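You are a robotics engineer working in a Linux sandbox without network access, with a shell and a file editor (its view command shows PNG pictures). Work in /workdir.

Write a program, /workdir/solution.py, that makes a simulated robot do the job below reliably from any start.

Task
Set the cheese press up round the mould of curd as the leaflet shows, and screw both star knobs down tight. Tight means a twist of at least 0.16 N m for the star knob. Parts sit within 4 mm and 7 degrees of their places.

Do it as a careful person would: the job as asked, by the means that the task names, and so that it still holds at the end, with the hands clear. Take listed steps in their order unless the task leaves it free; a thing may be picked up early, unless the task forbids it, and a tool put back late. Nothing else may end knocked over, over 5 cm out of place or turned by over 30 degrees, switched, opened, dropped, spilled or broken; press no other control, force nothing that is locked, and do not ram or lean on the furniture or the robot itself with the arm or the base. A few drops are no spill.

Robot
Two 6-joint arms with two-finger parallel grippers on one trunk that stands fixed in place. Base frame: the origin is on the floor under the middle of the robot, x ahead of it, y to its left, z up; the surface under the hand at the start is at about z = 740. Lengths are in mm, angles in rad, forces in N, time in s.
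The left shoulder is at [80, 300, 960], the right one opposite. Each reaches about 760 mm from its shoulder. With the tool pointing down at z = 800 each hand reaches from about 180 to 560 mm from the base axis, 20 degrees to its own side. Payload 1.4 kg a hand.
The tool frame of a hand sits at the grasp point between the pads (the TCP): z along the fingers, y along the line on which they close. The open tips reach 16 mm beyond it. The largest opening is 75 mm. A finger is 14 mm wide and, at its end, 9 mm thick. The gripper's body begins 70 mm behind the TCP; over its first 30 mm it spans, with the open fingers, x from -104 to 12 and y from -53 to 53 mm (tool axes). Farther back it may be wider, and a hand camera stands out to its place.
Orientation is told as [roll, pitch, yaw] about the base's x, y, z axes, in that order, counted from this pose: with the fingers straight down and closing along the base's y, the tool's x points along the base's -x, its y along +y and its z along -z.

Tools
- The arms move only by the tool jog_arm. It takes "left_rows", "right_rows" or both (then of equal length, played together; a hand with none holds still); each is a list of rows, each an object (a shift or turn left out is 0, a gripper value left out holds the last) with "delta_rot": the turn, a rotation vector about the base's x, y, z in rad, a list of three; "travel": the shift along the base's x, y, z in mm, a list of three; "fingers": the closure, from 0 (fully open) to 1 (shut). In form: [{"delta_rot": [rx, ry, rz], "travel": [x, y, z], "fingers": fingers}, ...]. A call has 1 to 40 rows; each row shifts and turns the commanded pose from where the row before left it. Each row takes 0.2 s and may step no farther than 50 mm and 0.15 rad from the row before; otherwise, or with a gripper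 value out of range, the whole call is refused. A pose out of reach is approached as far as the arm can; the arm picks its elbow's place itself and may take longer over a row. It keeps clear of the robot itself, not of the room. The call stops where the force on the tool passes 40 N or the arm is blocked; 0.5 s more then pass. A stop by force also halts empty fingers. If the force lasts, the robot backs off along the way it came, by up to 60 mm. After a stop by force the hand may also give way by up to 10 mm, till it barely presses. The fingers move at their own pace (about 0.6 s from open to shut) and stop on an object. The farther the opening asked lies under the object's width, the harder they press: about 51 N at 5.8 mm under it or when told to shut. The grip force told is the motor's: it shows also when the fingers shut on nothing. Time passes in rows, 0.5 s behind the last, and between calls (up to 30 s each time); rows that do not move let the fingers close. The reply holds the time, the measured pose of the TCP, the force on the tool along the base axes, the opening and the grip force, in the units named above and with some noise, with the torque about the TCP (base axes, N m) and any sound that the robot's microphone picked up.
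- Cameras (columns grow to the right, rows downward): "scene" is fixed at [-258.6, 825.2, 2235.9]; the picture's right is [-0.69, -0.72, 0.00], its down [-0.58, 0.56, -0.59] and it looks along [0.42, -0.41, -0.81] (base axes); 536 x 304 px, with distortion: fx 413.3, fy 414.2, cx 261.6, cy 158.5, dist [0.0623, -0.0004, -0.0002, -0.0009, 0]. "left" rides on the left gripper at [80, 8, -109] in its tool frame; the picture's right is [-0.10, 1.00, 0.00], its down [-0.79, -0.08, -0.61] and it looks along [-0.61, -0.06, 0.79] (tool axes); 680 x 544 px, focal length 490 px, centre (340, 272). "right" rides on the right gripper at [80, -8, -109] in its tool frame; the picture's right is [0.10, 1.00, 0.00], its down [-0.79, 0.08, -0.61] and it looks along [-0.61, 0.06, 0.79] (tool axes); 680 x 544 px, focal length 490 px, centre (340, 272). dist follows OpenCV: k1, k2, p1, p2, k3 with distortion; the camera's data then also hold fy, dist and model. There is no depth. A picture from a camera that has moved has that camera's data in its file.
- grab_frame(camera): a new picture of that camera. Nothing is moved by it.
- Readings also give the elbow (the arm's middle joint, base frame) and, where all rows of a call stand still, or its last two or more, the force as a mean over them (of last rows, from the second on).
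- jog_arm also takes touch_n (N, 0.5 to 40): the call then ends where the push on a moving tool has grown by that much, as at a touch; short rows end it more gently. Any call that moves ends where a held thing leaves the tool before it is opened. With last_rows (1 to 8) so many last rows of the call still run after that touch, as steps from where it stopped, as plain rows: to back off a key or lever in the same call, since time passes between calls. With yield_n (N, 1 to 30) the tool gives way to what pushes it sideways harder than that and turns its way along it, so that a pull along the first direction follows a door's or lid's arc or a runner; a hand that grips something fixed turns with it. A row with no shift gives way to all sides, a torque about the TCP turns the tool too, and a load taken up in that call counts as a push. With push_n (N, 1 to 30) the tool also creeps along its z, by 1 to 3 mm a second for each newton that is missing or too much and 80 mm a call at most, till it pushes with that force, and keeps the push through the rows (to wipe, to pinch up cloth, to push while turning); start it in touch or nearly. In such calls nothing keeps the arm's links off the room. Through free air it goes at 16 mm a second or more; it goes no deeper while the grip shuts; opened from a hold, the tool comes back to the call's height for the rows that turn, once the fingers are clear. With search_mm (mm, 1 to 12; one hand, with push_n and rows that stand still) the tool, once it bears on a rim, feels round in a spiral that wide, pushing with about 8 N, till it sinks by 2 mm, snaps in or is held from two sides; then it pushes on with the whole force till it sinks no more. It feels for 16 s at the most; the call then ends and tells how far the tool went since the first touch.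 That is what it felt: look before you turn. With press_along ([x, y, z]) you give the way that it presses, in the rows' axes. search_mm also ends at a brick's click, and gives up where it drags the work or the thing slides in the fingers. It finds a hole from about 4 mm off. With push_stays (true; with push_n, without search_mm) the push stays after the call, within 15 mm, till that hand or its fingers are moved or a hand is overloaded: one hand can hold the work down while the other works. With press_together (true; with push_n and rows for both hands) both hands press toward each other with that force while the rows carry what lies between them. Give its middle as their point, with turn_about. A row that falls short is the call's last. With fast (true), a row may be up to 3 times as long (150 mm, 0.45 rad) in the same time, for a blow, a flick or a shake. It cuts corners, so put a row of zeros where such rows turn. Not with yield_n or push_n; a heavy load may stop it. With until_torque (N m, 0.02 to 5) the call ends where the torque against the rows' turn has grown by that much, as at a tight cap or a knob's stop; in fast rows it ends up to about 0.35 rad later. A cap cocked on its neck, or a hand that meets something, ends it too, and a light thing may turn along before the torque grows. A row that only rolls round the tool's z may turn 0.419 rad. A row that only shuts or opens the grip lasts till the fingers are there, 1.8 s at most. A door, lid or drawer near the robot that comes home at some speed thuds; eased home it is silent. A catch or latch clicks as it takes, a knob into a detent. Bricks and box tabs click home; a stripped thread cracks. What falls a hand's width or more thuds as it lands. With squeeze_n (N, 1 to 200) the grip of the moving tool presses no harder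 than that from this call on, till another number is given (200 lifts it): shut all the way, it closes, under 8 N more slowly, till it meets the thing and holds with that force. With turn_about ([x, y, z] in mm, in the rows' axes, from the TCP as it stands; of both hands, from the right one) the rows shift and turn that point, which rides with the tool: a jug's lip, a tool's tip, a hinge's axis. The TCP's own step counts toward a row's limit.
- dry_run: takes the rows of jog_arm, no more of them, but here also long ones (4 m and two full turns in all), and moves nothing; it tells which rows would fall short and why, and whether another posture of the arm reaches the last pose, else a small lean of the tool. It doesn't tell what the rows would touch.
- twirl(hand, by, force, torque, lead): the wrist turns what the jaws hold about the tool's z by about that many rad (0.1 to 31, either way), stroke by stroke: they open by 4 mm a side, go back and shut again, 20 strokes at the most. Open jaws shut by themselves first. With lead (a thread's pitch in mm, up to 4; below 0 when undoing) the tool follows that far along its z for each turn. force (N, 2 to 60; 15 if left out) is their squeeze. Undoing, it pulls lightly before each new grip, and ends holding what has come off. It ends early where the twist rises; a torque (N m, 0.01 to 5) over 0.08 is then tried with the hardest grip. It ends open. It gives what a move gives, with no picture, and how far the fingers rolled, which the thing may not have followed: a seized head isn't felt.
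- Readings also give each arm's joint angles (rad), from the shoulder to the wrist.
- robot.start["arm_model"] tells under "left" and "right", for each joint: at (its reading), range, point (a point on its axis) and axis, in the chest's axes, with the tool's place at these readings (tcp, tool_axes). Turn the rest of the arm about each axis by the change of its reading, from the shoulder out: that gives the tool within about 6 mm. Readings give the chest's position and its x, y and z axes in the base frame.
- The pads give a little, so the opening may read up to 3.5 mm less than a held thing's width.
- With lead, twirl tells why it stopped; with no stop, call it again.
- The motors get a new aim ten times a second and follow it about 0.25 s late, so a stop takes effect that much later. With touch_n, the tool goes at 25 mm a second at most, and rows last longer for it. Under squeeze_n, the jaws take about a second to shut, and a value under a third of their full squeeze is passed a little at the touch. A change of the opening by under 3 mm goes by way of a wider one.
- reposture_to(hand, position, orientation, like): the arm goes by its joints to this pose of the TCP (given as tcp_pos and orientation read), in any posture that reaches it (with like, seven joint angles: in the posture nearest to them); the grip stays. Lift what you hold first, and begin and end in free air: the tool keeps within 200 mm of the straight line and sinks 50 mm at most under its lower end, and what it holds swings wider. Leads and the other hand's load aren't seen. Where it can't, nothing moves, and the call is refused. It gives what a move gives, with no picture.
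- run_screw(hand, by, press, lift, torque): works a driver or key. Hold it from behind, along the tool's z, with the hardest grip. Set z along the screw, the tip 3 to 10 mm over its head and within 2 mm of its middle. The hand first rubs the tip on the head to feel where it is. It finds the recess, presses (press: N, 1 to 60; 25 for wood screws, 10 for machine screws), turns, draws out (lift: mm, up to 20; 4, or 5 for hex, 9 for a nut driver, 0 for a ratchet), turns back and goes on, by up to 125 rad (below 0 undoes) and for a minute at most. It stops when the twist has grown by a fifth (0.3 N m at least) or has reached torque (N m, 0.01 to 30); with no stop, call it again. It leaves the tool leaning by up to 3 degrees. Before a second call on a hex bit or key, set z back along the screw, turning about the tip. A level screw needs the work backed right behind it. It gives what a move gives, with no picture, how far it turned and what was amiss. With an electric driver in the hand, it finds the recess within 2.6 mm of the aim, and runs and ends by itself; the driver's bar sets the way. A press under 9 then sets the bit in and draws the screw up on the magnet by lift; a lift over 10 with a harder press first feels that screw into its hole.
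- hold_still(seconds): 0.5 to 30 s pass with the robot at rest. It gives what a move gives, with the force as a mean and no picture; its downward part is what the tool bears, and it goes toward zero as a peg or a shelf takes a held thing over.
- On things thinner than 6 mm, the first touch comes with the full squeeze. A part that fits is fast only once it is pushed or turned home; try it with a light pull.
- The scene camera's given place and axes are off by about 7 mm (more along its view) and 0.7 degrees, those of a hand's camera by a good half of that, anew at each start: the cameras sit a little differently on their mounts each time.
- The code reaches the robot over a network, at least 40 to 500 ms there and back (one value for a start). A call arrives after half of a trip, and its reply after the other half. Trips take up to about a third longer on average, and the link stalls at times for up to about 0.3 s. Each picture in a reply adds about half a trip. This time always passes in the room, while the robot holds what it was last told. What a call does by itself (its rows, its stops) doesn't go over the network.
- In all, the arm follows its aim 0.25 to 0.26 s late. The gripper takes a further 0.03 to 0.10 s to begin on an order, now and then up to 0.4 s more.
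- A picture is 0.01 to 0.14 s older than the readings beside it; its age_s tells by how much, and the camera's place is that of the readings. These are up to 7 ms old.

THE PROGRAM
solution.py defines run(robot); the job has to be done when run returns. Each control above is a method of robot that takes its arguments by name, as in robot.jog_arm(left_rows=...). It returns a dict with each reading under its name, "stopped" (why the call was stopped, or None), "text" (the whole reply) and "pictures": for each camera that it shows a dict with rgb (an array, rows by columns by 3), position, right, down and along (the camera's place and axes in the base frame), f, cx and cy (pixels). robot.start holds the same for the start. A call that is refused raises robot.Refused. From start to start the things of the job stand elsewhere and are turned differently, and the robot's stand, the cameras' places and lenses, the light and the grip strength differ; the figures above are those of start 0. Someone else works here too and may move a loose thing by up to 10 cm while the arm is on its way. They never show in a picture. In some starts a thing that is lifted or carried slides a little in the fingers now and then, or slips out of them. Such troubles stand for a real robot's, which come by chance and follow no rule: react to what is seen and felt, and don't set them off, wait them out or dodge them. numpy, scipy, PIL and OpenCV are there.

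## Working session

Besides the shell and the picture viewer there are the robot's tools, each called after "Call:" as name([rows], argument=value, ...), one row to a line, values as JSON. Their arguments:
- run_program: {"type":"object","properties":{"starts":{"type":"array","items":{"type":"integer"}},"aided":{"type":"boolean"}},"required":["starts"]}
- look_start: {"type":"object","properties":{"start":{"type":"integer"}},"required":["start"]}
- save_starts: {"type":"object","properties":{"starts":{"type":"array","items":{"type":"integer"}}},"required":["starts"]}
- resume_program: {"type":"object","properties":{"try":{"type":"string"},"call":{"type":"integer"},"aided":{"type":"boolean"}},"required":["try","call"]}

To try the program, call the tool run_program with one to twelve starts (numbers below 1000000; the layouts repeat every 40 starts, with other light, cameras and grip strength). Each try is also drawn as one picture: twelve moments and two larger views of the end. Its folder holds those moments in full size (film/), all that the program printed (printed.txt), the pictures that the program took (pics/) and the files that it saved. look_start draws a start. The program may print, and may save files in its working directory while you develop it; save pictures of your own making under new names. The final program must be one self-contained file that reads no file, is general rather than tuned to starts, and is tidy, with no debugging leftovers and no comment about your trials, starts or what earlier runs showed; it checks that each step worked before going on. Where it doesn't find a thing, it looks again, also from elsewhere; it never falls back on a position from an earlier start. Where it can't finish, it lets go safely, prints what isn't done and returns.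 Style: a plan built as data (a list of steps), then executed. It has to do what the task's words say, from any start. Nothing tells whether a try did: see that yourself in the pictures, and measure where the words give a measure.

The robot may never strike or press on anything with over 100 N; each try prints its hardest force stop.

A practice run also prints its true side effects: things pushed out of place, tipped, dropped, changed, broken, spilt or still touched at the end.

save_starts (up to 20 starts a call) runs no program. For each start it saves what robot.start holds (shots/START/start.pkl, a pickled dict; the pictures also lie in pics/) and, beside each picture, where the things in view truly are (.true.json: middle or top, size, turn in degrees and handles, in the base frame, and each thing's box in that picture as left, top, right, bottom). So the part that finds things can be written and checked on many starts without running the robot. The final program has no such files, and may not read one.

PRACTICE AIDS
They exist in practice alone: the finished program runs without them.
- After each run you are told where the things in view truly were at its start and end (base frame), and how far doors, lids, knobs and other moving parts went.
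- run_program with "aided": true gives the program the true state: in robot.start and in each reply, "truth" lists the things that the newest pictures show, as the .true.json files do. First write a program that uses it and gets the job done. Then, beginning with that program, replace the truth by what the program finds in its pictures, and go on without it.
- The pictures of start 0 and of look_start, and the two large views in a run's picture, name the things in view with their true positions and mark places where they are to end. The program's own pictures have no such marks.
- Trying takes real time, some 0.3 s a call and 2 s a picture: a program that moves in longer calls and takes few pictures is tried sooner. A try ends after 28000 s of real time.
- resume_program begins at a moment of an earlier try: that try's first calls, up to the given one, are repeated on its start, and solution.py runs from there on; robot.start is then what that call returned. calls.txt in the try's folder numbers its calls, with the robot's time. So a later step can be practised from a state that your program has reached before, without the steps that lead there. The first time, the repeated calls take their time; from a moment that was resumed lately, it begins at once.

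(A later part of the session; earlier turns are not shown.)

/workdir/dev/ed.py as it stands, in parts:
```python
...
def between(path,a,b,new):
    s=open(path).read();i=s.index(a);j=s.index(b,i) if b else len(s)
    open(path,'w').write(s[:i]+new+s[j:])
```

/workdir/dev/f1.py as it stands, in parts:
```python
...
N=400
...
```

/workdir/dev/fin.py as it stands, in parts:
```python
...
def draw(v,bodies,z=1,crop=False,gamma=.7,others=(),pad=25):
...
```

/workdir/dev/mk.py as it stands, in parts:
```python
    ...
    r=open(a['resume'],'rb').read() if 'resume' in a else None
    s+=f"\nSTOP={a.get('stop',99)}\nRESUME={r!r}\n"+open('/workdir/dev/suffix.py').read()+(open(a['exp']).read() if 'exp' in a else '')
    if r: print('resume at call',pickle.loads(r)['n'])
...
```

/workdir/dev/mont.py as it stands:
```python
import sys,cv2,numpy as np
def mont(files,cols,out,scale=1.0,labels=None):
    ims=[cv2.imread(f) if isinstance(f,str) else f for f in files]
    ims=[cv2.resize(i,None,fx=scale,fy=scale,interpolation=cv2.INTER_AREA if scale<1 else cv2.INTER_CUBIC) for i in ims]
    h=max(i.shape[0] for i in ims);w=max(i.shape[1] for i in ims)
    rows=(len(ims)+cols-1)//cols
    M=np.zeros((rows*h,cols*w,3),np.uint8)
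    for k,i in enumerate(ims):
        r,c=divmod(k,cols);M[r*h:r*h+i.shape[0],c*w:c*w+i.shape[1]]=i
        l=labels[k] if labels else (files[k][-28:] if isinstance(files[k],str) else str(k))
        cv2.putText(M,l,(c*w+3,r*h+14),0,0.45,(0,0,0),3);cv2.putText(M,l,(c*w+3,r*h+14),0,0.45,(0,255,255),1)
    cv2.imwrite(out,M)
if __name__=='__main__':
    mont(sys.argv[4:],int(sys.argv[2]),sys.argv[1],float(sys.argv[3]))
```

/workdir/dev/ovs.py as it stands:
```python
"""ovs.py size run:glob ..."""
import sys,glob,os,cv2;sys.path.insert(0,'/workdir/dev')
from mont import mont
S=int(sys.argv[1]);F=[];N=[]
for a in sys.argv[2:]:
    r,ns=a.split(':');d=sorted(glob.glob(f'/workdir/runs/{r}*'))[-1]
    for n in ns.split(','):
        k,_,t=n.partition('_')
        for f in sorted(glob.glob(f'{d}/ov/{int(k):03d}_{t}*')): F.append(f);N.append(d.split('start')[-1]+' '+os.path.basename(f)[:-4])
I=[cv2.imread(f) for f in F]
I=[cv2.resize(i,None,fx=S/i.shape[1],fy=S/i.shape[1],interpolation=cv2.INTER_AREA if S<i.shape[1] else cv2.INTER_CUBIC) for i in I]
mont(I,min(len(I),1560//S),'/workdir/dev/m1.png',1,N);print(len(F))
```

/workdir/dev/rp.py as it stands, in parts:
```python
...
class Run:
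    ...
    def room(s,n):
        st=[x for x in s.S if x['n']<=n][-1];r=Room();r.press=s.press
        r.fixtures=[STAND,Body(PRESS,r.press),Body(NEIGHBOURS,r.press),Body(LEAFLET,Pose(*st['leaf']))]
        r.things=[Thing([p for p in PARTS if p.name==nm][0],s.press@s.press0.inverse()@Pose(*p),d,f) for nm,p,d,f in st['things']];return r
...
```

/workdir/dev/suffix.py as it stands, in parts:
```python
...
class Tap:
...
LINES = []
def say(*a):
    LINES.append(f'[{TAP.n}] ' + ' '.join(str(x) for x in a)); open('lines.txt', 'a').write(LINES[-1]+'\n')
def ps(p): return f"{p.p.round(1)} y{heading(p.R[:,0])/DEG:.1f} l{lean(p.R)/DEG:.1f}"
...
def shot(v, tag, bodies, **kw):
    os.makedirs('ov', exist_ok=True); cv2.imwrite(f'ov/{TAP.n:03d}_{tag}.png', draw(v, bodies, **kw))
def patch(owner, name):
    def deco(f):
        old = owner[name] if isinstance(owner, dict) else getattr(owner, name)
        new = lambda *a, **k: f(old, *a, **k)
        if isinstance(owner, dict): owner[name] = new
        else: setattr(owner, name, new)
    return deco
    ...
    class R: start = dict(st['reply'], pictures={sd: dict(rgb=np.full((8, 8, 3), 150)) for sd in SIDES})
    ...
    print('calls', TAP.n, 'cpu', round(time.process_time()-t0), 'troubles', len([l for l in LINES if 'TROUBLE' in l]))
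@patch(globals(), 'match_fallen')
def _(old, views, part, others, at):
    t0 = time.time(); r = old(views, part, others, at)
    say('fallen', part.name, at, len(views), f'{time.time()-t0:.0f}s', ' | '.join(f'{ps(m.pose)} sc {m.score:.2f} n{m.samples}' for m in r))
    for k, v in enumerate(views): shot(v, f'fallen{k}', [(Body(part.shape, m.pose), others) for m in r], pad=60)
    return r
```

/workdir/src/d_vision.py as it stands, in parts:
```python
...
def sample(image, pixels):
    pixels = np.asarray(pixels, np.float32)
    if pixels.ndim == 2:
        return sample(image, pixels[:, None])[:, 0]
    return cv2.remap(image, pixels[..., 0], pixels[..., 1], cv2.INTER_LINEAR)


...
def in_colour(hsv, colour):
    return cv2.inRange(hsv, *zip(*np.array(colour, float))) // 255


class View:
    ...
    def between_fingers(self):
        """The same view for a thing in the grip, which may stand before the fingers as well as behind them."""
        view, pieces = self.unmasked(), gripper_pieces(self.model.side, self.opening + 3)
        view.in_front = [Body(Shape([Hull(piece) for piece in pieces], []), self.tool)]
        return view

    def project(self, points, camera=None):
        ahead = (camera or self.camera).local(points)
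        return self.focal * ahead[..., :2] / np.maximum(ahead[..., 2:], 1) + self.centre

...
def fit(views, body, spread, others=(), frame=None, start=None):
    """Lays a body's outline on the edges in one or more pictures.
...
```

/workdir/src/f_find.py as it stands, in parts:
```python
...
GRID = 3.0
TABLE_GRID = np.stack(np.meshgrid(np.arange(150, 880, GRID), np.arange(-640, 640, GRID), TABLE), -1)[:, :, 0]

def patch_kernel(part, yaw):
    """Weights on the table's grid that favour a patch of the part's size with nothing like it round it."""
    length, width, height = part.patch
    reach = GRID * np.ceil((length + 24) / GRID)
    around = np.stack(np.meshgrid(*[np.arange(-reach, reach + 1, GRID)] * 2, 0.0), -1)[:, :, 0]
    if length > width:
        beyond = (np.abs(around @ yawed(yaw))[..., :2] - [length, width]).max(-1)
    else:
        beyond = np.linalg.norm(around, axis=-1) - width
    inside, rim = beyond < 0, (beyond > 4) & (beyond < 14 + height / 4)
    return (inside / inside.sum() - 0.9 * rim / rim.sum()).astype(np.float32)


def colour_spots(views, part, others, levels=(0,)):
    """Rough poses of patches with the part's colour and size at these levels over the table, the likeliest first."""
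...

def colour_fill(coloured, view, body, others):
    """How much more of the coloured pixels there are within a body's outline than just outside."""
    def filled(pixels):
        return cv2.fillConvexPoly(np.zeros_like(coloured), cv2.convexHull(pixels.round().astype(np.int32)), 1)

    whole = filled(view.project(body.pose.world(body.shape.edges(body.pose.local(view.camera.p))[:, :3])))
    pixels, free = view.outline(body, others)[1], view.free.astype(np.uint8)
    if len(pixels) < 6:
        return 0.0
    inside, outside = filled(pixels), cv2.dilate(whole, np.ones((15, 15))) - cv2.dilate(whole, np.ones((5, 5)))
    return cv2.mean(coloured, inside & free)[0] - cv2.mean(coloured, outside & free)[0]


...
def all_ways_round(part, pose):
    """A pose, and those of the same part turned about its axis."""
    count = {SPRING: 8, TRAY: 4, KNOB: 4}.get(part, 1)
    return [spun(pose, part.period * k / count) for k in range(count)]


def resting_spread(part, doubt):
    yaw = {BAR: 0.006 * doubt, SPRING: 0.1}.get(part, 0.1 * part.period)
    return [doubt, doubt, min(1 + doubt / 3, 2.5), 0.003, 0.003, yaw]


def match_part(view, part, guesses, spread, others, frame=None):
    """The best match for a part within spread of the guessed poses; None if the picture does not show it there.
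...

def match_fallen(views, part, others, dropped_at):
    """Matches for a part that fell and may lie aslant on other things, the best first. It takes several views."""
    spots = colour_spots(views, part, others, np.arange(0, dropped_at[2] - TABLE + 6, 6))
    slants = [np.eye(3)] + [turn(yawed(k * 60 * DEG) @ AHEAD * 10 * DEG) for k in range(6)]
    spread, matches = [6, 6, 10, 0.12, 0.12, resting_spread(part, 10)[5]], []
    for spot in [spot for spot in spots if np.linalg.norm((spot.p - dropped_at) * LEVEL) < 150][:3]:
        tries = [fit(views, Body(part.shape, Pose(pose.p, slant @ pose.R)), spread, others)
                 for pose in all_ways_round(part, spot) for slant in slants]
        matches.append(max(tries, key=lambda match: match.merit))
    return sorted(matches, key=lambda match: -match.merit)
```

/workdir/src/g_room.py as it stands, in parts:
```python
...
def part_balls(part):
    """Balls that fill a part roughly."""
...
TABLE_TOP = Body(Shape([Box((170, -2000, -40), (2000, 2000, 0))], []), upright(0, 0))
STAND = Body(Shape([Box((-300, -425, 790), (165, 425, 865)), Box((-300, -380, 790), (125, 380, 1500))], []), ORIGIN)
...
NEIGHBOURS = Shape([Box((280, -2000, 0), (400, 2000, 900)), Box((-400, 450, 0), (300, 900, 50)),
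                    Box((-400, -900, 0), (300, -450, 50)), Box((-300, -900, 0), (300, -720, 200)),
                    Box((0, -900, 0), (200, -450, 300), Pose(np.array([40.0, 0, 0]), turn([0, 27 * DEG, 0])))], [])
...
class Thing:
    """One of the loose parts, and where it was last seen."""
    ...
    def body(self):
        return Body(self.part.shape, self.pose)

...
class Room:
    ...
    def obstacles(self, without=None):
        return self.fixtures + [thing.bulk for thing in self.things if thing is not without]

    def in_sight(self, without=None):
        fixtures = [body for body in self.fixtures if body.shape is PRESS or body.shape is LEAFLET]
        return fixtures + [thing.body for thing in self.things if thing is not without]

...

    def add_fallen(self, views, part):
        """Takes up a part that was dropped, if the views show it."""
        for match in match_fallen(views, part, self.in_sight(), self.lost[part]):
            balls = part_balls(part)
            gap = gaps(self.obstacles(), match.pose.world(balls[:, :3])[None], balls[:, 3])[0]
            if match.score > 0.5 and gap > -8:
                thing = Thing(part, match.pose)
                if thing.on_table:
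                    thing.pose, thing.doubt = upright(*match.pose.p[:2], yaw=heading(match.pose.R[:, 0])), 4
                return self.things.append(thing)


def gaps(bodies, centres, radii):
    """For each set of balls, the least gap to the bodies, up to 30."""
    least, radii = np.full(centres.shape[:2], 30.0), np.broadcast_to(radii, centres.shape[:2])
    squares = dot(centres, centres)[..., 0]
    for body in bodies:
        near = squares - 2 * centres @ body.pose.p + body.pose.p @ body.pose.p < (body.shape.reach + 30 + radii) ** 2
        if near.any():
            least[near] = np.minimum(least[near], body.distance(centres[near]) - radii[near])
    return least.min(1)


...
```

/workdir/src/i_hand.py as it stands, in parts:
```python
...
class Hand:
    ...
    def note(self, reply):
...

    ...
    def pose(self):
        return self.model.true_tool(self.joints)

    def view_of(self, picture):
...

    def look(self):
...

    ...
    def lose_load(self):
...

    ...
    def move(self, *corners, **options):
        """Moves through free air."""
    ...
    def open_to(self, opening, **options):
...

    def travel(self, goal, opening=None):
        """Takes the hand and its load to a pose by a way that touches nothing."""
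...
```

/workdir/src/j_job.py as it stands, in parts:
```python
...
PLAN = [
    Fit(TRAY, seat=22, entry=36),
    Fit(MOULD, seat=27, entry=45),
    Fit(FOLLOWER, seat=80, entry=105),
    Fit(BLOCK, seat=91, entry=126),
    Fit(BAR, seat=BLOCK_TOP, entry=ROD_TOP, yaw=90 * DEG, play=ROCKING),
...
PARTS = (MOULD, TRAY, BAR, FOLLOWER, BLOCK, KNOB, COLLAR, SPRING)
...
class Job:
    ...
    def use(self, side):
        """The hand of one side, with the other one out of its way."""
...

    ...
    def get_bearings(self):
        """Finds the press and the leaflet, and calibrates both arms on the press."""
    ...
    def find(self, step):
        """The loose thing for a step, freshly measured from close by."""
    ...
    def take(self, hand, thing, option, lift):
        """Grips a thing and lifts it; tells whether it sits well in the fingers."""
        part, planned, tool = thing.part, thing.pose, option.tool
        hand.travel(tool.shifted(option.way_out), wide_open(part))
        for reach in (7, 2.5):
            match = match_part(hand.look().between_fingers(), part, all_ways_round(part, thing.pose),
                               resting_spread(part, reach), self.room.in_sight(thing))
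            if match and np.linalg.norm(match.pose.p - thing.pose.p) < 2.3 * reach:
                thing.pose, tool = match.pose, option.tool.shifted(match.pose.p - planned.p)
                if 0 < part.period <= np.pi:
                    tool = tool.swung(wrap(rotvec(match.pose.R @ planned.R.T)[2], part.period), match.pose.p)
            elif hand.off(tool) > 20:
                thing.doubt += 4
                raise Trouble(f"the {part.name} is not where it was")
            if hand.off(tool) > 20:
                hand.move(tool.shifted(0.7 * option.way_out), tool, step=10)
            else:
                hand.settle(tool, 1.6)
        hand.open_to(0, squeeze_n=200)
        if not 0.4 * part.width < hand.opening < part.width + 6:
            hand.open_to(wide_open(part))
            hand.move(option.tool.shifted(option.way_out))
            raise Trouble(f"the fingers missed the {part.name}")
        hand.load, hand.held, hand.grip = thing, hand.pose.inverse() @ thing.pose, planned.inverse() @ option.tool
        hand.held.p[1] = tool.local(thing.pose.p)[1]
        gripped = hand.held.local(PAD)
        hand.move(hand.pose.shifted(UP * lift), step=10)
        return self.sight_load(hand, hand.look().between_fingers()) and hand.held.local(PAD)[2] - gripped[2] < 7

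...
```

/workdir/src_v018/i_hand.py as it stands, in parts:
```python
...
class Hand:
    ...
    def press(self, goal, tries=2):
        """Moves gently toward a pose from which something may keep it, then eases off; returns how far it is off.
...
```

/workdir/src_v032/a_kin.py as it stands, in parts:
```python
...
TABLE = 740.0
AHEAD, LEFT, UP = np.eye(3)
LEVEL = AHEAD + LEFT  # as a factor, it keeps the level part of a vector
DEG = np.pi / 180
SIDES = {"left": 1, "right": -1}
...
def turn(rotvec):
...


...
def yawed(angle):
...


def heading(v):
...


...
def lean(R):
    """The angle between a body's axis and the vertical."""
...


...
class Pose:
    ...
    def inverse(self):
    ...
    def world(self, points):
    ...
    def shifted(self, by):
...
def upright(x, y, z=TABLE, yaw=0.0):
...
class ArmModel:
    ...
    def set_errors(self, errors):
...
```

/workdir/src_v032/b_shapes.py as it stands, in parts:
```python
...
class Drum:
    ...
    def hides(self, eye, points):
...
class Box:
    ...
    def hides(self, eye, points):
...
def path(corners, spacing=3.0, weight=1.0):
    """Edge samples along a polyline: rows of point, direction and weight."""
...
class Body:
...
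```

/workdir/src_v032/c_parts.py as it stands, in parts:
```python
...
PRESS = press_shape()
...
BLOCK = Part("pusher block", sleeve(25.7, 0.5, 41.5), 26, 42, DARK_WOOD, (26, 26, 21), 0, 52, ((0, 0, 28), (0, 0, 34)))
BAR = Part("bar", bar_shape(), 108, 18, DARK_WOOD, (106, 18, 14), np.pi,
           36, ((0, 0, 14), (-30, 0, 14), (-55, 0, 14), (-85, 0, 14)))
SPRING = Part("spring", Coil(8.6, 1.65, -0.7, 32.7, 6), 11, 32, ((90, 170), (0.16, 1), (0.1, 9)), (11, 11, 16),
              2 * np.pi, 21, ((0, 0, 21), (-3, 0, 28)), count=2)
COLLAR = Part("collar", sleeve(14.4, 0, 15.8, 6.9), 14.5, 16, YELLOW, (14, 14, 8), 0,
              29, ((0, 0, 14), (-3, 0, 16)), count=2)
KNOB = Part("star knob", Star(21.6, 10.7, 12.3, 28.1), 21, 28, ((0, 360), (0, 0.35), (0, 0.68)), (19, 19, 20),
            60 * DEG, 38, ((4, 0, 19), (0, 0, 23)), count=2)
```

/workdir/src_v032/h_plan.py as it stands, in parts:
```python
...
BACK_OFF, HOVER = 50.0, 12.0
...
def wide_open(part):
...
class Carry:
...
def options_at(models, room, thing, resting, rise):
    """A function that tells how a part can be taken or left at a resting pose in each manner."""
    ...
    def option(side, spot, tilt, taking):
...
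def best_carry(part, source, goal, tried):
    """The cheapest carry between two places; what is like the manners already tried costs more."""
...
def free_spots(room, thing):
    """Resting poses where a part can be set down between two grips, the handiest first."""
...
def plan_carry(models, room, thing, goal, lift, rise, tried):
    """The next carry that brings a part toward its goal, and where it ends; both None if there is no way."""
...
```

View /workdir/dev/m1.png

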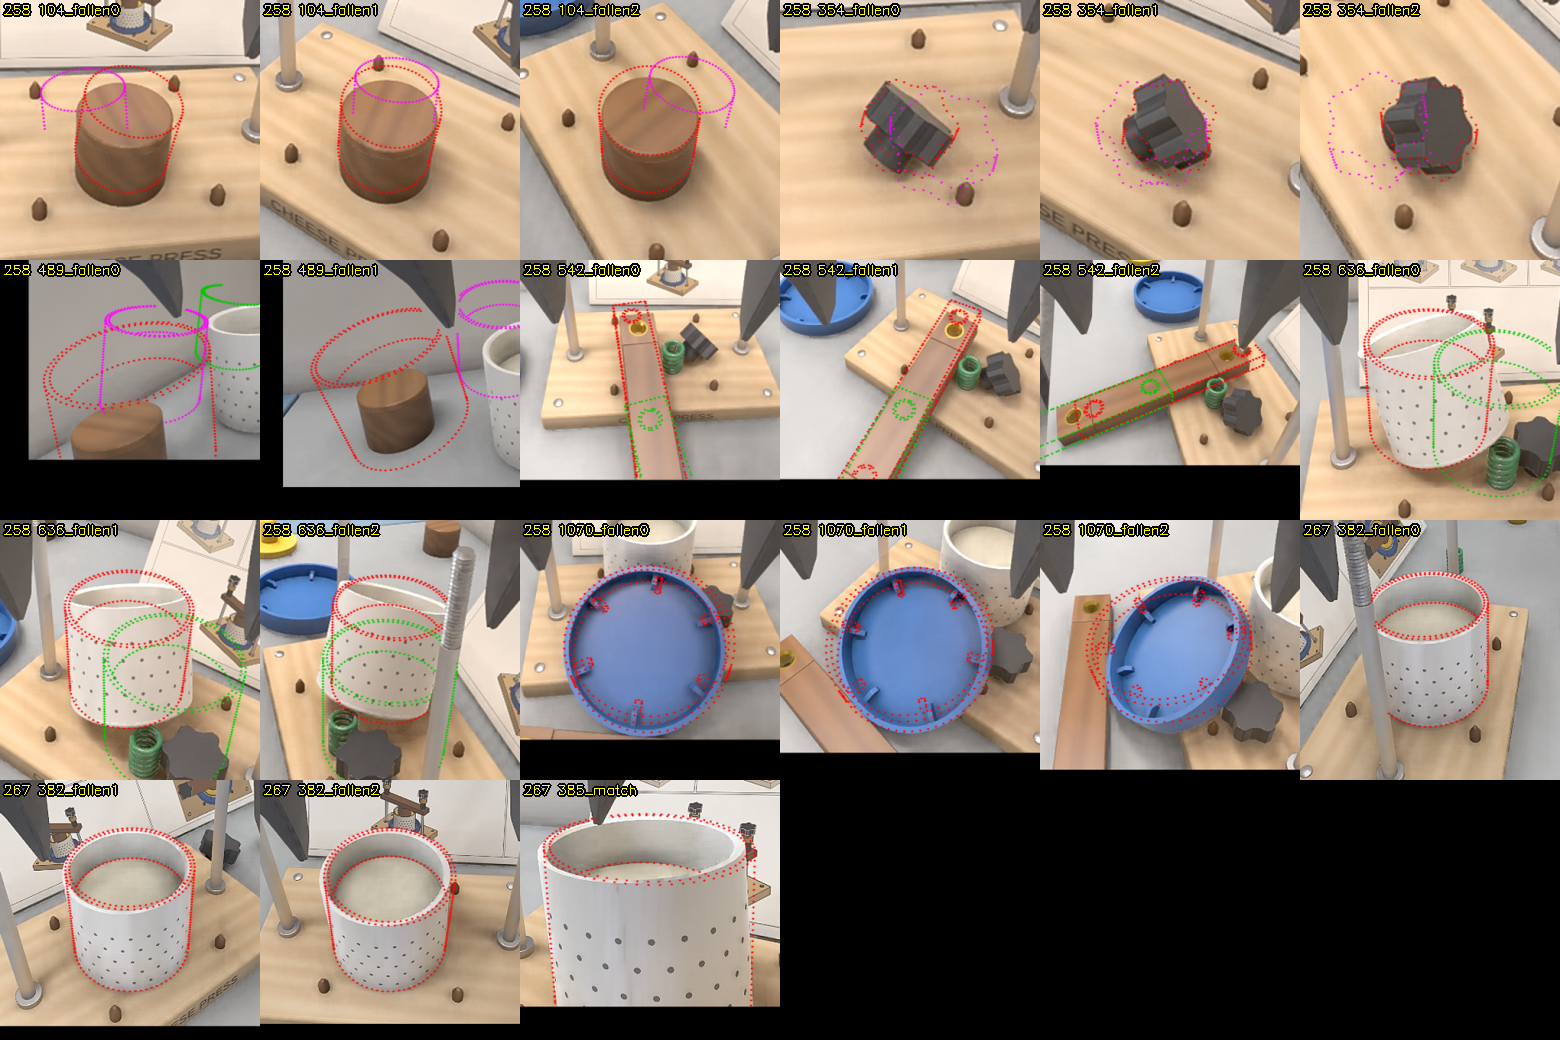

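```bash
cd /workdir; export OMP_NUM_THREADS=1; cat > /tmp/e.py <<'EOF'
from dev.ed import sub, between
between('src/f_find.py','def patch_kernel','def colour_fill','''def colour_spots(views, part, others, level=0.0):
    """Rough poses of patches with the part's colour and size at a level over the table, the likeliest first."""
    length, width, height = part.patch
    grid = TABLE_GRID + UP * level
    coloured = np.mean([sample(in_colour(view.hsv, part.colour) * view.free, view.project(grid + UP * height))
                        for view in views], axis=0)
    reach = GRID * np.ceil((length + 24) / GRID)
    around = np.stack(np.meshgrid(*[np.arange(-reach, reach + 1, GRID)] * 2, 0.0), -1)[:, :, 0]
    yaws, scores = np.arange(0, 180, 4 if length > width else 180) * DEG, []
    for yaw in yaws:
        if length > width:
            beyond = (np.abs(around @ yawed(yaw))[..., :2] - [length, width]).max(-1)
        else:
            beyond = np.linalg.norm(around, axis=-1) - width
        inside, rim = beyond < 0, (beyond > 4) & (beyond < 14 + height / 4)
        kernel = (inside / inside.sum() - 0.9 * rim / rim.sum()).astype(np.float32)
        scores.append(cv2.filter2D(coloured, -1, kernel, borderType=cv2.BORDER_CONSTANT))
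    score, spots = np.max(scores, axis=0), []
    for _ in range(10):
        cell = np.unravel_index(score.argmax(), score.shape)
        if score[cell] < 0.3:
            break
        spot = Pose(grid[cell], yawed(yaws[np.argmax([s[cell] for s in scores])]))
        score[np.linalg.norm(grid - spot.p, axis=-1) < length + 12] = 0
        if not all(any(body.hides(view.camera.p, spot.p[None] + UP * height)[0] for body in others) for view in views):
            spots.append(spot)
    return spots


''')
between('src/f_find.py','def match_fallen',None,'''def match_fallen(views, part, others, dropped_at, rests):
    """The best match for a part that fell and may lie aslant on other things; None if the views do not show it.

    rests tells whether the part could rest at a pose.
    """
    def fitted(pose):
        return fit(views, Body(part.shape, pose), [8, 8, 8, 0.1, 0.1, resting_spread(part, 10)[5]], others)

    def best_of(matches):
        return sorted(matches, key=lambda match: 0.3 * (not rests(match.pose)) - match.score)[:3]

    spots = [spot for level in np.arange(0, dropped_at[2] - TABLE + 6, 6)
             for spot in colour_spots(views, part, others, level)[:3]
             if np.linalg.norm((spot.p - dropped_at) * LEVEL) < 150]
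    matches = best_of(fitted(pose) for spot in spots for pose in all_ways_round(part, spot)[::2])
    chance = np.random.default_rng(0)
    for size in (1, 1, 0.7, 0.4):
        nudges = chance.normal(size=(8, 6)) * size * [4, 4, 4, 0.1, 0.1, 0.1 * part.period * (part is not BAR)]
        matches = best_of(matches + [fitted(match.pose @ Pose(nudge[:3], turn(nudge[3:])))
                                     for match in matches for nudge in nudges])
    return next((match for match in matches if match.score > 0.5 and rests(match.pose)), None)
''')
sub('src/f_find.py',('''def resting_spread(part, doubt):''','def resting_spread(part, doubt, slant=0.003):'),("0.003, 0.003, yaw]","slant, slant, yaw]"))
between('src/g_room.py','    def add_fallen','def gaps','''    def add_fallen(self, views, part):
        """Takes up a part that was dropped, if the views show it."""
        def rests(pose):
            return abs(gaps(self.obstacles() + [TABLE_TOP], pose.world(balls[None, :, :3]), balls[:, 3])[0]) < 7

        balls = part_balls(part)
        match = match_fallen(views, part, self.in_sight(), self.lost[part], rests)
        if match:
            thing = Thing(part, match.pose)
            if thing.on_table:
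                thing.pose, thing.doubt = upright(*match.pose.p[:2], yaw=heading(match.pose.R[:, 0])), 4
            self.things.append(thing)


''')
sub('src/j_job.py',('''            match = match_part(hand.look().between_fingers(), part, all_ways_round(part, thing.pose),
                               resting_spread(part, reach), self.room.in_sight(thing))
''','''            match = match_part(hand.look().between_fingers(), part, all_ways_round(part, thing.pose),
                               resting_spread(part, reach, slant), self.room.in_sight(thing))
'''),('''        part, planned, tool = thing.part, thing.pose, option.tool
''','''        part, planned, tool, slant = thing.part, thing.pose, option.tool, 0.003 if thing.on_table else 0.025
'''))
s=open('dev/suffix.py').read();i=s.index("@patch(globals(), 'match_fallen')")
open('dev/suffix.py','w').write(s[:i]+'''@patch(globals(), 'match_fallen')
def _(old, views, part, others, at, rests):
    t0 = time.time(); m = old(views, part, others, at, rests)
    say('fallen', part.name, at, len(views), f'{time.time()-t0:.0f}s', m and f'{ps(m.pose)} sc {m.score:.2f} n{m.samples}')
    for k, v in enumerate(views): shot(v, f'fallen{k}', [(Body(part.shape, m.pose if m else upright(*at)), others)], pad=60)
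    return m
''')
EOF
PYTHONPATH=. python /tmp/e.py; cat dev/fin.py | head -20; ls runs/035_start258 runs/034_start249
```

```text
import sys,glob,pickle,time
sys.path.insert(0,'/workdir/dev')
from mont import mont
for _f in sorted(glob.glob('/workdir/src/*.py')): exec(compile(open(_f).read(),_f,'exec'))
np.set_printoptions(linewidth=200,suppress=True,precision=2)
def reading(r,sd): return Pose(np.array(r[sd+'_tcp_pos']),Rotation.from_euler('xyz',r[sd+'_orientation']).as_matrix()@FINGERS_DOWN)
def mkview(e,M,grey):
    sd=e[1];v=View(e[3],M[sd],joints_for(sd,reading(e[5],sd)),e[5][sd+'_gripper_width'],grey[sd]);v.rgb=e[3]['rgb'];v.tag=e[2];return v
def draw(v,bodies,z=1,crop=False,gamma=.7,others=(),pad=25):
    img=(255*(v.rgb[:,:,::-1]/255.)**gamma*(0.7+0.3*v.free[...,None])).astype(np.uint8)
    U=[v.outline(b,[o for o in bodies if o is not b]+list(others))[1] for b in bodies];o=np.zeros(2)
    if crop and len(U[0]):
        lo,hi=U[0].min(0),U[0].max(0);r=int((hi-lo).max()/2+pad);o=((lo+hi)/2-r).round();z=crop/(2*r)
        img=cv2.warpAffine(img,np.array([[1,0,-o[0]],[0,1,-o[1]]]),(2*r,2*r))
    img=cv2.resize(img,None,fx=z,fy=z,interpolation=cv2.INTER_CUBIC)
    for k,uu in enumerate(U):
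        for u in uu: cv2.circle(img,tuple((((u-o+.5)*z-.5)*16).round().astype(int).tolist()),14,[(0,0,255),(0,255,0),(255,0,255)][min(k,2)],-1,cv2.LINE_AA,4)
    return img[::-1,::-1].copy()
def calrun(path,verbose=False):
    L=pickle.load(open(path,'rb'));P=[e for e in L if e[0]=='pic'];M={s:ArmModel(s) for s in SIDES};S=[];press=None
runs/034_start249:
calls.txt
film
film.png
lines.txt
log.pkl
ov
pics
printed.txt
solution.py
state0.pkl
state1.pkl

runs/035_start258:
calls.txt
film
film.png
lines.txt
log.pkl
ov
pics
printed.txt
solution.py
```

```bash
cd /workdir/dev; export OMP_NUM_THREADS=1; cat > fal.py <<'EOF'
from fin import *
from PIL import Image
import re,os
def ps(p): return f"{p.p.round(1)} y{heading(p.R[:,0])/DEG:.1f} l{lean(p.R)/DEG:.1f}"
class Replay:
    Refused=KeyError
    def __init__(s,d):
        s.d=d;s.L=pickle.load(open(d+'/log.pkl','rb'));s.n=0
        own=[i for i,e in enumerate(s.L) if e[0]=='grab_frame'];F=sorted(glob.glob(d+'/pics/*.png'),key=lambda f:int(f.split('/')[-1].split('_')[0]))
        s.files=dict(zip(own[::-1],F[::-1]));r=s.L[0][2]
        s.start=dict(r,pictures={sd:dict(r['pictures'][sd],rgb=np.array(Image.open(f'{d}/pics/000_{sd}.png').convert('RGB'))) for sd in SIDES})
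    def pic(s,n):
        e=s.L[n];sd=e[1]['camera'];return sd,dict(e[2]['pictures'][sd],rgb=np.array(Image.open(s.files[n]).convert('RGB')))
    def jog_arm(s,**k): s.n+=1;assert s.L[s.n][0]=='jog_arm';return s.L[s.n][2]
    def grab_frame(s,camera): s.n+=1;sd,p=s.pic(s.n);return dict(pictures={sd:p})
def load(d):
    R=Replay(d);job=Job(R);f=d+'/cal.pkl'
    if not os.path.exists(f):
        job.scan=lambda v:None;job.get_bearings();pickle.dump(((job.room.press.p,job.room.press.R),{sd:m.errors for sd,m in job.models.items()}),open(f,'wb'))
    p,E=pickle.load(open(f,'rb'));job.room.press=Pose(*p);job.room.fixtures=[STAND,Body(PRESS,job.room.press)]
    for sd in SIDES: job.models[sd].set_errors(E[sd])
    def view(n):
        sd,p=R.pic(n);h=job.hands[sd];h.note(next(e[2] for e in R.L[n::-1] if 'left_tcp_pos' in e[2]));v=h.view_of(p);v.rgb=p['rgb'];return v
    return R,job,view
if __name__=='__main__':
    I=[];N=[]
    for d in sys.argv[1:]:
        d='/workdir/runs/'+d;R,job,view=load(d);cnt={}
        for l in open(d+'/lines.txt'):
            m=re.match(r'\[(\d+)\] fallen ([a-z ]+) \[(.*?)\] (\d)',l)
            if not m: continue
            n=int(m[1]);part=[p for p in PARTS if p.name==m[2]][0];cnt[m[2],m[3]]=cnt.get((m[2],m[3]),0)+1
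            if cnt[m[2],m[3]]>1: continue
            V=[view(k) for k in [k for k in sorted(R.files) if k<=n][-int(m[4]):]];room=job.room;room.things=[];room.lost[part]=np.array(m[3].split(),float)
            got=[];old=match_fallen
            def match_fallen(*a): got.append(old(*a));return got[0]
            t0=time.time();room.add_fallen(V,part);match_fallen=old;g=got[0]
            print(d[-3:],n,part.name,f'{time.time()-t0:.0f}s',g and f'{ps(g.pose)} {g.score:.2f}',flush=True)
            if g: I.append(draw(V[-1],[Body(part.shape,g.pose)],crop=220));N.append(f'{d[-3:]} {n}')
    mont(I,7,'/workdir/dev/m1.png',1,N)
EOF
python fal.py 035_start258 035_start267
```

```text
Traceback (most recent call last):
  File "/workdir/dev/fal.py", line 37, in <module>
    t0=time.time();room.add_fallen(V,part);match_fallen=old;g=got[0]
                                                              ~~~^^^
IndexError: list index out of range
```

```bash
cd /workdir/dev; export OMP_NUM_THREADS=1; python - <<'EOF'
s=open('fal.py').read()
s=s.replace("""            def match_fallen(*a): got.append(old(*a));return got[0]
""","""            import fin;fin.match_fallen=lambda *a:(got.append(old(*a)),got[0])[1]
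""").replace("match_fallen=old;g=","g=")
open('fal.py','w').write(s)
EOF
python fal.py 035_start258 035_start267
```

```text
258 63 collar 7s [527.7 -72.8 761.4] y0.5 l3.2 0.83
258 104 pusher block 11s [532.5 -54.7 763.3] y-0.0 l0.3 0.77
258 313 follower 11s [462.2 -51.1 762.6] y-0.1 l3.6 0.68
258 354 star knob 11s None
258 447 spring 10s [522.2 -50.6 761.7] y57.0 l0.6 0.97
258 489 mould 8s None
258 542 bar 18s [476.  -40.  762.1] y4.3 l10.8 0.77
258 636 mould 11s None
258 1070 whey tray 18s [501.6 -43.  778.3] y51.8 l35.6 0.79
267 66 collar 8s [472.5  28.8 765.4] y-0.0 l0.7 0.93
267 105 pusher block 9s [482.2  47.8 763.6] y-0.0 l0.2 0.90
267 154 follower 10s [406.3  47.3 755.2] y-2.5 l20.9 0.79
267 203 star knob 12s [473.5  35.2 765. ] y25.5 l1.6 0.85
267 245 spring 11s [475.1  47.2 765.8] y-138.3 l1.2 0.98
267 288 mould 12s [517.4 245.2 741.4] y0.0 l0.1 0.67
267 339 bar 19s [434.7  49.8 765.5] y2.2 l0.3 0.83
267 382 mould 12s [497.3  50.2 765. ] y-0.0 l0.1 0.79
```

```bash
cd /workdir/dev; export OMP_NUM_THREADS=1; cat > lie.py <<'EOF'
from fal import *
R,job,view=load('/workdir/runs/035_start267');room=job.room;P=room.press
room.fixtures+= [Body(NEIGHBOURS,P)]
for part,slant,z,step in ((KNOB,50,8,PLAN[9]),(KNOB,65,10,PLAN[9]),(SPRING,90,10.3,PLAN[5]),(COLLAR,90,14.4,PLAN[7]),(BLOCK,90,25.7,PLAN[3])):
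    res=[]
    for h in range(0,360,45):
        pose=Pose(P.world([-100,-250,z]),yawed(h*DEG)@turn([0,slant*DEG,0])@yawed(30*DEG))
        th=Thing(part,pose);room.things=[th];goal=P@upright(*step.at,step.seat)
        c,e=plan_carry(job.models,room,th,goal,27,step.rise+HOVER,[])
        res.append('-' if not c else f"{'D' if e is goal else 'S'}{c.manner[2]/DEG:.0f}")
    print(part.name,slant,res,flush=True)
EOF
time python lie.py
```

```text
star knob 50 ['D53', 'D53', 'D53', 'D53', 'S-15', 'S-15', 'D53', 'D53']
star knob 65 ['-', '-', '-', '-', '-', '-', '-', '-']
spring 90 ['D76', 'D76', 'D76', 'D53', '-', '-', 'D60', 'D60']
collar 90 ['D76', 'D68', 'D76', 'D53', '-', '-', 'D53', 'D60']
pusher block 90 ['D76', 'D76', 'D68', 'D53', '-', '-', 'D53', 'D60']
real	0m45.630s
user	0m45.219s
sys	0m0.112s
```

```bash
cd /workdir; export OMP_NUM_THREADS=1; cat > /tmp/e.py <<'EOF'
from dev.ed import sub, between
between('src/f_find.py','def match_fallen',None,'''def toppled(part, pose):
    """The poses of a small part that lies on its side, with its middle where it is at an upright pose."""
    middle, slant = upright(0, 0, part.height / 2), turn(AHEAD * (55 if part is KNOB else 90) * DEG)
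    return [pose @ middle @ Pose(np.zeros(3), yawed(k * 30 * DEG) @ slant) @ middle.inverse()
            for k in range(12 * (part.radius < 30))]


def match_fallen(views, part, others, dropped_at, support):
    """The best match for a part that fell and may lie aslant on other things; None if the views do not show it.

    support tells how far the part at a pose is from resting on something.
    """
    def fitted(pose):
        return fit(views, Body(part.shape, pose), [8, 8, 8, 0.1, 0.1, 0.1], others)

    def best_of(matches):
        return sorted(matches, key=lambda match: 0.3 * (support(match.pose) > 7) - match.score)[:3]

    spots = [spot for level in np.arange(-6, dropped_at[2] - TABLE + 6, 6)
             for spot in colour_spots(views, part, others, level)[:3]
             if np.linalg.norm((spot.p - dropped_at) * LEVEL) < 150]
    lying = [pose for spot in spots for pose in toppled(part, spot) if support(pose) < 5]
    chance, matches = np.random.default_rng(0), []
    for guesses, enough in ((spots, 0.7), (lying, 0.5)):
        found = best_of(fitted(pose) for guess in guesses for pose in all_ways_round(part, guess)[::2])
        for size in (1, 1, 0.7, 0.4):
            nudges = chance.normal(size=(8, 6)) * size * [4, 4, 4, 0.1, 0.1, 0.1 * part.period * (part is not BAR)]
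            found = best_of(found + [fitted(match.pose @ Pose(nudge[:3], turn(nudge[3:])))
                                     for match in found for nudge in nudges])
        matches = best_of(matches + found)
        if matches and matches[0].score > enough and support(matches[0].pose) < 7:
            return matches[0]
    return None
''')
sub('src/g_room.py',("def rests(pose):","def support(pose):"),("balls[:, 3])[0]) < 7","balls[:, 3])[0])"),("self.lost[part], rests)","self.lost[part], support)"))
EOF
PYTHONPATH=. python /tmp/e.py; cd dev; python fal.py 035_start258 035_start267
```

```text
258 63 collar 8s [527.6 -73.1 761.4] y-0.0 l2.5 0.83
258 104 pusher block 12s [532.5 -54.7 763.3] y-0.0 l0.2 0.77
258 313 follower 11s [462.2 -51.1 762.7] y-0.0 l3.4 0.68
258 354 star knob 17s [527.6 -69.  770.1] y33.3 l51.6 0.85
258 447 spring 6s [522.2 -50.6 761.7] y57.0 l0.6 0.97
258 489 mould 6s None
258 542 bar 16s [476.  -40.  762.2] y4.4 l10.7 0.77
258 636 mould 11s None
258 1070 whey tray 13s [501.6 -43.  778.3] y51.8 l35.7 0.78
267 66 collar 5s [472.5  28.8 765.4] y-0.0 l0.7 0.92
267 105 pusher block 6s [482.2  47.8 763.5] y-0.0 l0.3 0.90
267 154 follower 7s [406.3  47.3 755.2] y-0.2 l20.7 0.78
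267 203 star knob 8s [473.5  35.3 765. ] y25.6 l1.5 0.85
267 245 spring 8s [475.1  47.2 765.8] y-138.3 l1.2 0.98
267 288 mould 10s [517.4 245.2 741.4] y0.0 l0.2 0.67
267 339 bar 16s [434.8  49.7 765.6] y2.2 l0.2 0.83
267 382 mould 10s [497.4  50.2 765.1] y-0.0 l0.1 0.79
```

```bash
cd /workdir; export OMP_NUM_THREADS=1; cat > /tmp/e.py <<'EOF'
from dev.ed import sub, between
sub('src/f_find.py',("slant, slant, yaw]","slant, slant, max(yaw, slant)]"))
EOF
PYTHONPATH=. python /tmp/e.py
cat > dev/x_top.py <<'EOF'
DONE = set()
@patch(Job, 'bring')
def _(old, job, step):
    part = step.part
    if part.radius < 30 and part not in DONE:
        DONE.add(part); thing = job.find(step)
        spots = [thing.pose] + free_spots(job.room, thing)[:3]
        rng = np.random.default_rng(int(abs(thing.pose.p[0]) * 10))
        for spot, h in product(spots, rng.permutation(12) * 30 * DEG):
            R = yawed(h) @ turn([0, (55 if part is KNOB else 75) * DEG, 0]) @ yawed(30 * DEG)
            goal = Pose(spot.p * LEVEL + UP * (TABLE + part.radius + 12) - R @ UP * part.height / 2, R)
            carry = best_carry(part, options_at(job.models, job.room, thing, thing.pose, 27), options_at(job.models, job.room, thing, goal, 10), [])
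            if carry: break
        else:
            say('NO TOPPLE'); return old(job, step)
        hand = job.use(carry.side); job.take(hand, thing, carry.take, 27)
        hand.travel(carry.leave.tool)
        with suppress(Trouble): hand.lose_load()
        hand.open_to(wide_open(part)); say('DROPPED', part.name, ps(goal))
        hand.move(hand.pose.shifted(carry.leave.way_out))
        return False
    return old(job, step)
EOF
python dev/mk.py exp=dev/x_top.py stop=11
```

```text
(no output)
```

Call:
run_program(starts=[243,267,270])

```text
start 243: the program ran to its end; ended at 340 s after 150 calls; force stops 0; side effects: none; picture: runs/036_start243/film.png
truly, at the start (base frame, mm): whey tray middle [360.0, 318.0, 751.0], turned 87.0 degrees; curd mould middle [632.0, 252.0, 779.0], turned -158.0 degrees; press follower middle [537.0, 367.0, 763.0], turned 92.0 degrees; pusher block middle [411.0, 464.0, 761.0], turned 133.0 degrees; pressure bar middle [319.0, 80.0, 749.0], turned -97.0 degrees; press spring middle [363.0, -82.0, 756.0], turned -127.0 degrees; brass collar middle [470.0, -54.0, 748.0], turned 179.0 degrees; press spring middle [289.0, -145.0, 756.0], turned 93.0 degrees; brass collar middle [338.0, -168.0, 748.0], turned -173.0 degrees; star knob middle [396.0, -231.0, 754.0], turned -91.0 degrees; star knob middle [465.0, -225.0, 754.0], turned -27.0 degrees; cream spout middle [327.0, -470.0, 757.0], turned 100.0 degrees; tap plug middle [393.0, -605.0, 799.0], turned 90.0 degrees; tap block middle [393.0, -605.0, 754.0], turned 90.0 degrees; separator leaflet middle [597.0, -580.0, 873.0], turned -90.0 degrees; press leaflet middle [644.0, -55.0, 873.0], turned -90.0 degrees
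truly, at the end (base frame, mm): whey tray middle [454.0, 94.0, 773.0], turned 23.0 degrees; curd mould middle [453.0, 95.0, 806.0], turned -108.0 degrees; press follower middle [453.0, 94.0, 842.0], turned 51.0 degrees; pusher block middle [395.0, 472.0, 765.0], turned 143.0 degrees; pressure bar middle [319.0, 80.0, 749.0], turned -97.0 degrees; press spring middle [363.0, -82.0, 756.0], turned -127.0 degrees; brass collar middle [470.0, -54.0, 748.0], turned 179.0 degrees; press spring middle [289.0, -145.0, 756.0], turned 93.0 degrees; brass collar middle [338.0, -168.0, 748.0], turned -173.0 degrees; star knob middle [396.0, -231.0, 754.0], turned -91.0 degrees; star knob middle [465.0, -225.0, 754.0], turned -27.0 degrees; cream spout middle [327.0, -470.0, 757.0], turned 100.0 degrees; skim milk spout middle [163.0, -525.0, 757.0], turned 82.0 degrees; separator leaflet middle [597.0, -580.0, 873.0], turned -90.0 degrees; linen tray middle [288.0, 752.0, 758.0], turned -90.0 degrees
While trying to fit the pusher block: no hand can bring the pusher block to its place.
While trying to fit the pusher block: no hand can bring the pusher block to its place.
While trying to fit the pusher block: no hand can bring the pusher block to its place.
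While trying to fit the pusher block: no hand can bring the pusher block to its place.
While trying to fit the pusher block: no hand can bring the pusher block to its place.
While trying to fit the pusher block: no hand can bring the pusher block to its place.
While trying to fit the pusher block: no hand can bring the pusher block to its place.
Giving up: it was not possible to fit the pusher block. Not done: fit the pusher block; fit the bar; fit the spring on the left rod; fit the spring on the right rod; fit the collar on the left rod; fit the collar on the right rod; fit the star knob on the left rod; fit the star knob on the right rod; tighten the knob on the left rod; tighten the knob on the right rod.
calls 150 cpu 123 troubles 9

start 267: the program ran to its end; ended at 1397 s after 779 calls; force stops 0; side effects: none; picture: runs/036_start267/film.png
truly, at the start (base frame, mm): whey tray middle [390.0, 384.0, 751.0], turned -84.0 degrees; curd mould middle [529.0, 241.0, 779.0], turned 107.0 degrees; press follower middle [532.0, 399.0, 763.0], turned -170.0 degrees; pusher block middle [657.0, 354.0, 761.0], turned 123.0 degrees; pressure bar middle [348.0, 68.0, 749.0], turned -88.0 degrees; press spring middle [531.0, -154.0, 756.0], turned 40.0 degrees; brass collar middle [393.0, -285.0, 748.0], turned 26.0 degrees; press spring middle [371.0, -205.0, 756.0], turned -159.0 degrees; brass collar middle [473.0, -315.0, 748.0], turned 61.0 degrees; star knob middle [540.0, -89.0, 754.0], turned -46.0 degrees; star knob middle [372.0, -97.0, 754.0], turned -41.0 degrees; cream spout middle [377.0, -520.0, 757.0], turned 100.0 degrees; press leaflet middle [699.0, -54.0, 873.0], turned -90.0 degrees; separator leaflet middle [647.0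, -630.0, 873.0], turned -90.0 degrees; linen tray middle [338.0, 702.0, 758.0], turned -90.0 degrees
truly, at the end (base frame, mm): whey tray middle [504.0, 46.0, 773.0], turned -53.0 degrees; curd mould middle [503.0, 45.0, 806.0], turned 158.0 degrees; press follower middle [503.0, 46.0, 842.0], turned 151.0 degrees; pusher block middle [770.0, 359.0, 766.0], turned 179.0 degrees; pressure bar middle [348.0, 68.0, 749.0], turned -88.0 degrees; press spring middle [531.0, -154.0, 756.0], turned 40.0 degrees; brass collar middle [393.0, -285.0, 748.0], turned 26.0 degrees; press spring middle [371.0, -205.0, 756.0], turned -159.0 degrees; brass collar middle [473.0, -315.0, 748.0], turned 61.0 degrees; star knob middle [540.0, -89.0, 754.0], turned -46.0 degrees; star knob middle [372.0, -97.0, 754.0], turned -41.0 degrees; cream spout middle [377.0, -520.0, 757.0], turned 100.0 degrees; tap block middle [443.0, -655.0, 754.0], turned 90.0 degrees; linen tray middle [338.0, 702.0, 758.0], turned -90.0 degrees; separator leaflet middle [647.0, -630.0, 873.0], turned -90.0 degrees
While trying to fit the pusher block: no pusher block was found.
While trying to fit the pusher block: no pusher block was found.
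While trying to fit the pusher block: no pusher block was found.
While trying to fit the pusher block: no pusher block was found.
While trying to fit the pusher block: no pusher block was found.
While trying to fit the pusher block: no pusher block was found.
While trying to fit the pusher block: no pusher block was found.
Giving up: it was not possible to fit the pusher block. Not done: fit the pusher block; fit the bar; fit the spring on the left rod; fit the spring on the right rod; fit the collar on the left rod; fit the collar on the right rod; fit the star knob on the left rod; fit the star knob on the right rod; tighten the knob on the left rod; tighten the knob on the right rod.
calls 779 cpu 540 troubles 9

start 270: the program ran to its end; ended at 339 s after 161 calls; force stops 0; side effects: none; picture: runs/036_start270/film.png
truly, at the start (base frame, mm): whey tray middle [398.0, 228.0, 751.0], turned 79.0 degrees; curd mould middle [668.0, 153.0, 779.0], turned -178.0 degrees; press follower middle [596.0, 306.0, 763.0], turned 18.0 degrees; pusher block middle [394.0, 360.0, 761.0], turned 100.0 degrees; pressure bar middle [368.0, -72.0, 749.0], turned -77.0 degrees; press spring middle [416.0, -239.0, 756.0], turned 35.0 degrees; brass collar middle [485.0, -164.0, 748.0], turned 148.0 degrees; press spring middle [536.0, -376.0, 756.0], turned 57.0 degrees; brass collar middle [371.0, -273.0, 748.0], turned -178.0 degrees; star knob middle [434.0, -363.0, 754.0], turned 87.0 degrees; star knob middle [508.0, -294.0, 754.0], turned 124.0 degrees; cream spout middle [377.0, -570.0, 757.0], turned 100.0 degrees; press leaflet middle [692.0, -136.0, 873.0], turned -88.0 degrees; linen tray middle [338.0, 652.0, 758.0], turned -90.0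 degrees; tap plug middle [443.0, -705.0, 799.0], turned 90.0 degrees; skim milk spout middle [213.0, -625.0, 757.0], turned 82.0 degrees
truly, at the end (base frame, mm): curd mould middle [503.0, -5.0, 806.0], turned -134.0 degrees; press follower middle [503.0, -6.0, 842.0], turned -12.0 degrees; pusher block middle [410.0, 370.0, 766.0], turned 120.0 degrees; pressure bar middle [368.0, -72.0, 749.0], turned -77.0 degrees; press spring middle [416.0, -239.0, 756.0], turned 35.0 degrees; brass collar middle [485.0, -164.0, 748.0], turned 148.0 degrees; press spring middle [536.0, -376.0, 756.0], turned 57.0 degrees; brass collar middle [371.0, -273.0, 748.0], turned -178.0 degrees; star knob middle [434.0, -363.0, 754.0], turned 87.0 degrees; star knob middle [508.0, -294.0, 754.0], turned 124.0 degrees; cream spout middle [377.0, -570.0, 757.0], turned 100.0 degrees; linen tray middle [338.0, 652.0, 758.0], turned -90.0 degrees; skim milk spout middle [213.0, -625.0, 757.0], turned 82.0 degrees; tap plug middle [443.0, -705.0, 799.0], turned 90.0 degrees; tap block middle [443.0, -705.0, 754.0], turned 90.0 degrees
While trying to fit the pusher block: no hand can bring the pusher block to its place.
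While trying to fit the pusher block: no hand can bring the pusher block to its place.
While trying to fit the pusher block: no hand can bring the pusher block to its place.
While trying to fit the pusher block: no hand can bring the pusher block to its place.
While trying to fit the pusher block: no hand can bring the pusher block to its place.
While trying to fit the pusher block: no hand can bring the pusher block to its place.
While trying to fit the pusher block: no hand can bring the pusher block to its place.
Giving up: it was not possible to fit the pusher block. Not done: fit the pusher block; fit the bar; fit the spring on the left rod; fit the spring on the right rod; fit the collar on the left rod; fit the collar on the right rod; fit the star knob on the left rod; fit the star knob on the right rod; tighten the knob on the left rod; tighten the knob on the right rod.
calls 161 cpu 118 troubles 9
```

```bash
cd /workdir; for s in 243 267 270; do echo == $s; grep -E "fallen|DROPPED|plan pusher" runs/036_start$s/lines.txt | cut -c1-170 | head -5; done; python dev/ovs.py 260 036_start243:$(ls runs/036_start243/ov | grep fallen0 | head -1 | cut -c1-3)_fallen 036_start270:$(ls runs/036_start270/ov | grep fallen0 | head -1| cut -c1-3)_fallen
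```

```text
== 243
[142] DROPPED pusher block [421.5 482.9 772.6] y-54.1 l75.0
[149] fallen pusher block [420.9 480.6 778.2] 3 39s [381.7 456.6 764.2] y142.3 l90.3 sc 0.66 n423
[149] plan pusher block [381.7 456.6 764.2] y142.3 l90.3 None None 0s
[149] plan pusher block [381.7 456.6 764.2] y142.3 l90.3 None None 0s
[149] plan pusher block [381.7 456.6 764.2] y142.3 l90.3 None None 0s
== 267
[150] DROPPED pusher block [656.1 373.9 772.6] y-24.1 l75.0
[158] fallen pusher block [661.  372.4 774.9] 3 30s None
[249] fallen pusher block [661.  372.4 774.9] 3 36s None
[341] fallen pusher block [661.  372.4 774.9] 3 36s None
[431] fallen pusher block [661.  372.4 774.9] 3 41s None
== 270
[153] DROPPED pusher block [376.  349.3 772.6] y95.9 l75.0
[160] fallen pusher block [381.7 348.4 777.7] 3 35s [425.7 378.8 767.3] y-59.8 l90.4 sc 0.89 n423
[160] plan pusher block [425.7 378.8 767.3] y-59.8 l90.4 None None 1s
[160] plan pusher block [425.7 378.8 767.3] y-59.8 l90.4 None None 1s
[160] plan pusher block [425.7 378.8 767.3] y-59.8 l90.4 None None 1s
6
```

View /workdir/dev/m1.png

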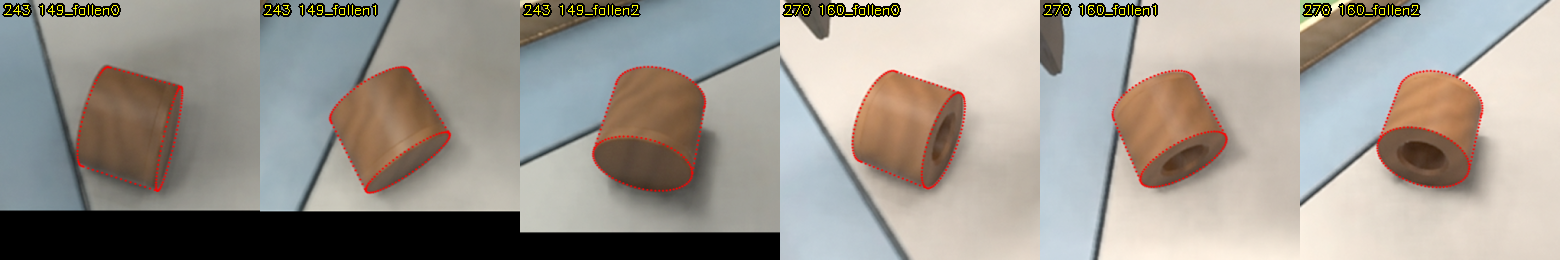

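```bash
cd /workdir; export OMP_NUM_THREADS=1; sed -i 's/for k in range(12 \* (part.radius < 30))/for k in range(12 * (part.radius < 25))/' src/f_find.py; sed -i 's/part.radius < 30/part.radius < 25/' dev/x_top.py; cat >> dev/x_top.py <<'EOF'
@patch(Job, 'survey')
def _(old, job, *a):
    if len([l for l in LINES if 'was found' in l]) > 0: raise KeyboardInterrupt
    return old(job, *a)
EOF
grep STATE runs/030_start228/lines.txt runs/030_start231/lines.txt | grep "STATE 5"; python dev/mk.py exp=dev/x_top.py stop=11 resume=runs/030_start228/state5.pkl
```

```text
runs/030_start228/lines.txt:[195] STATE 5
runs/030_start231/lines.txt:[224] STATE 5
resume at call 195
```

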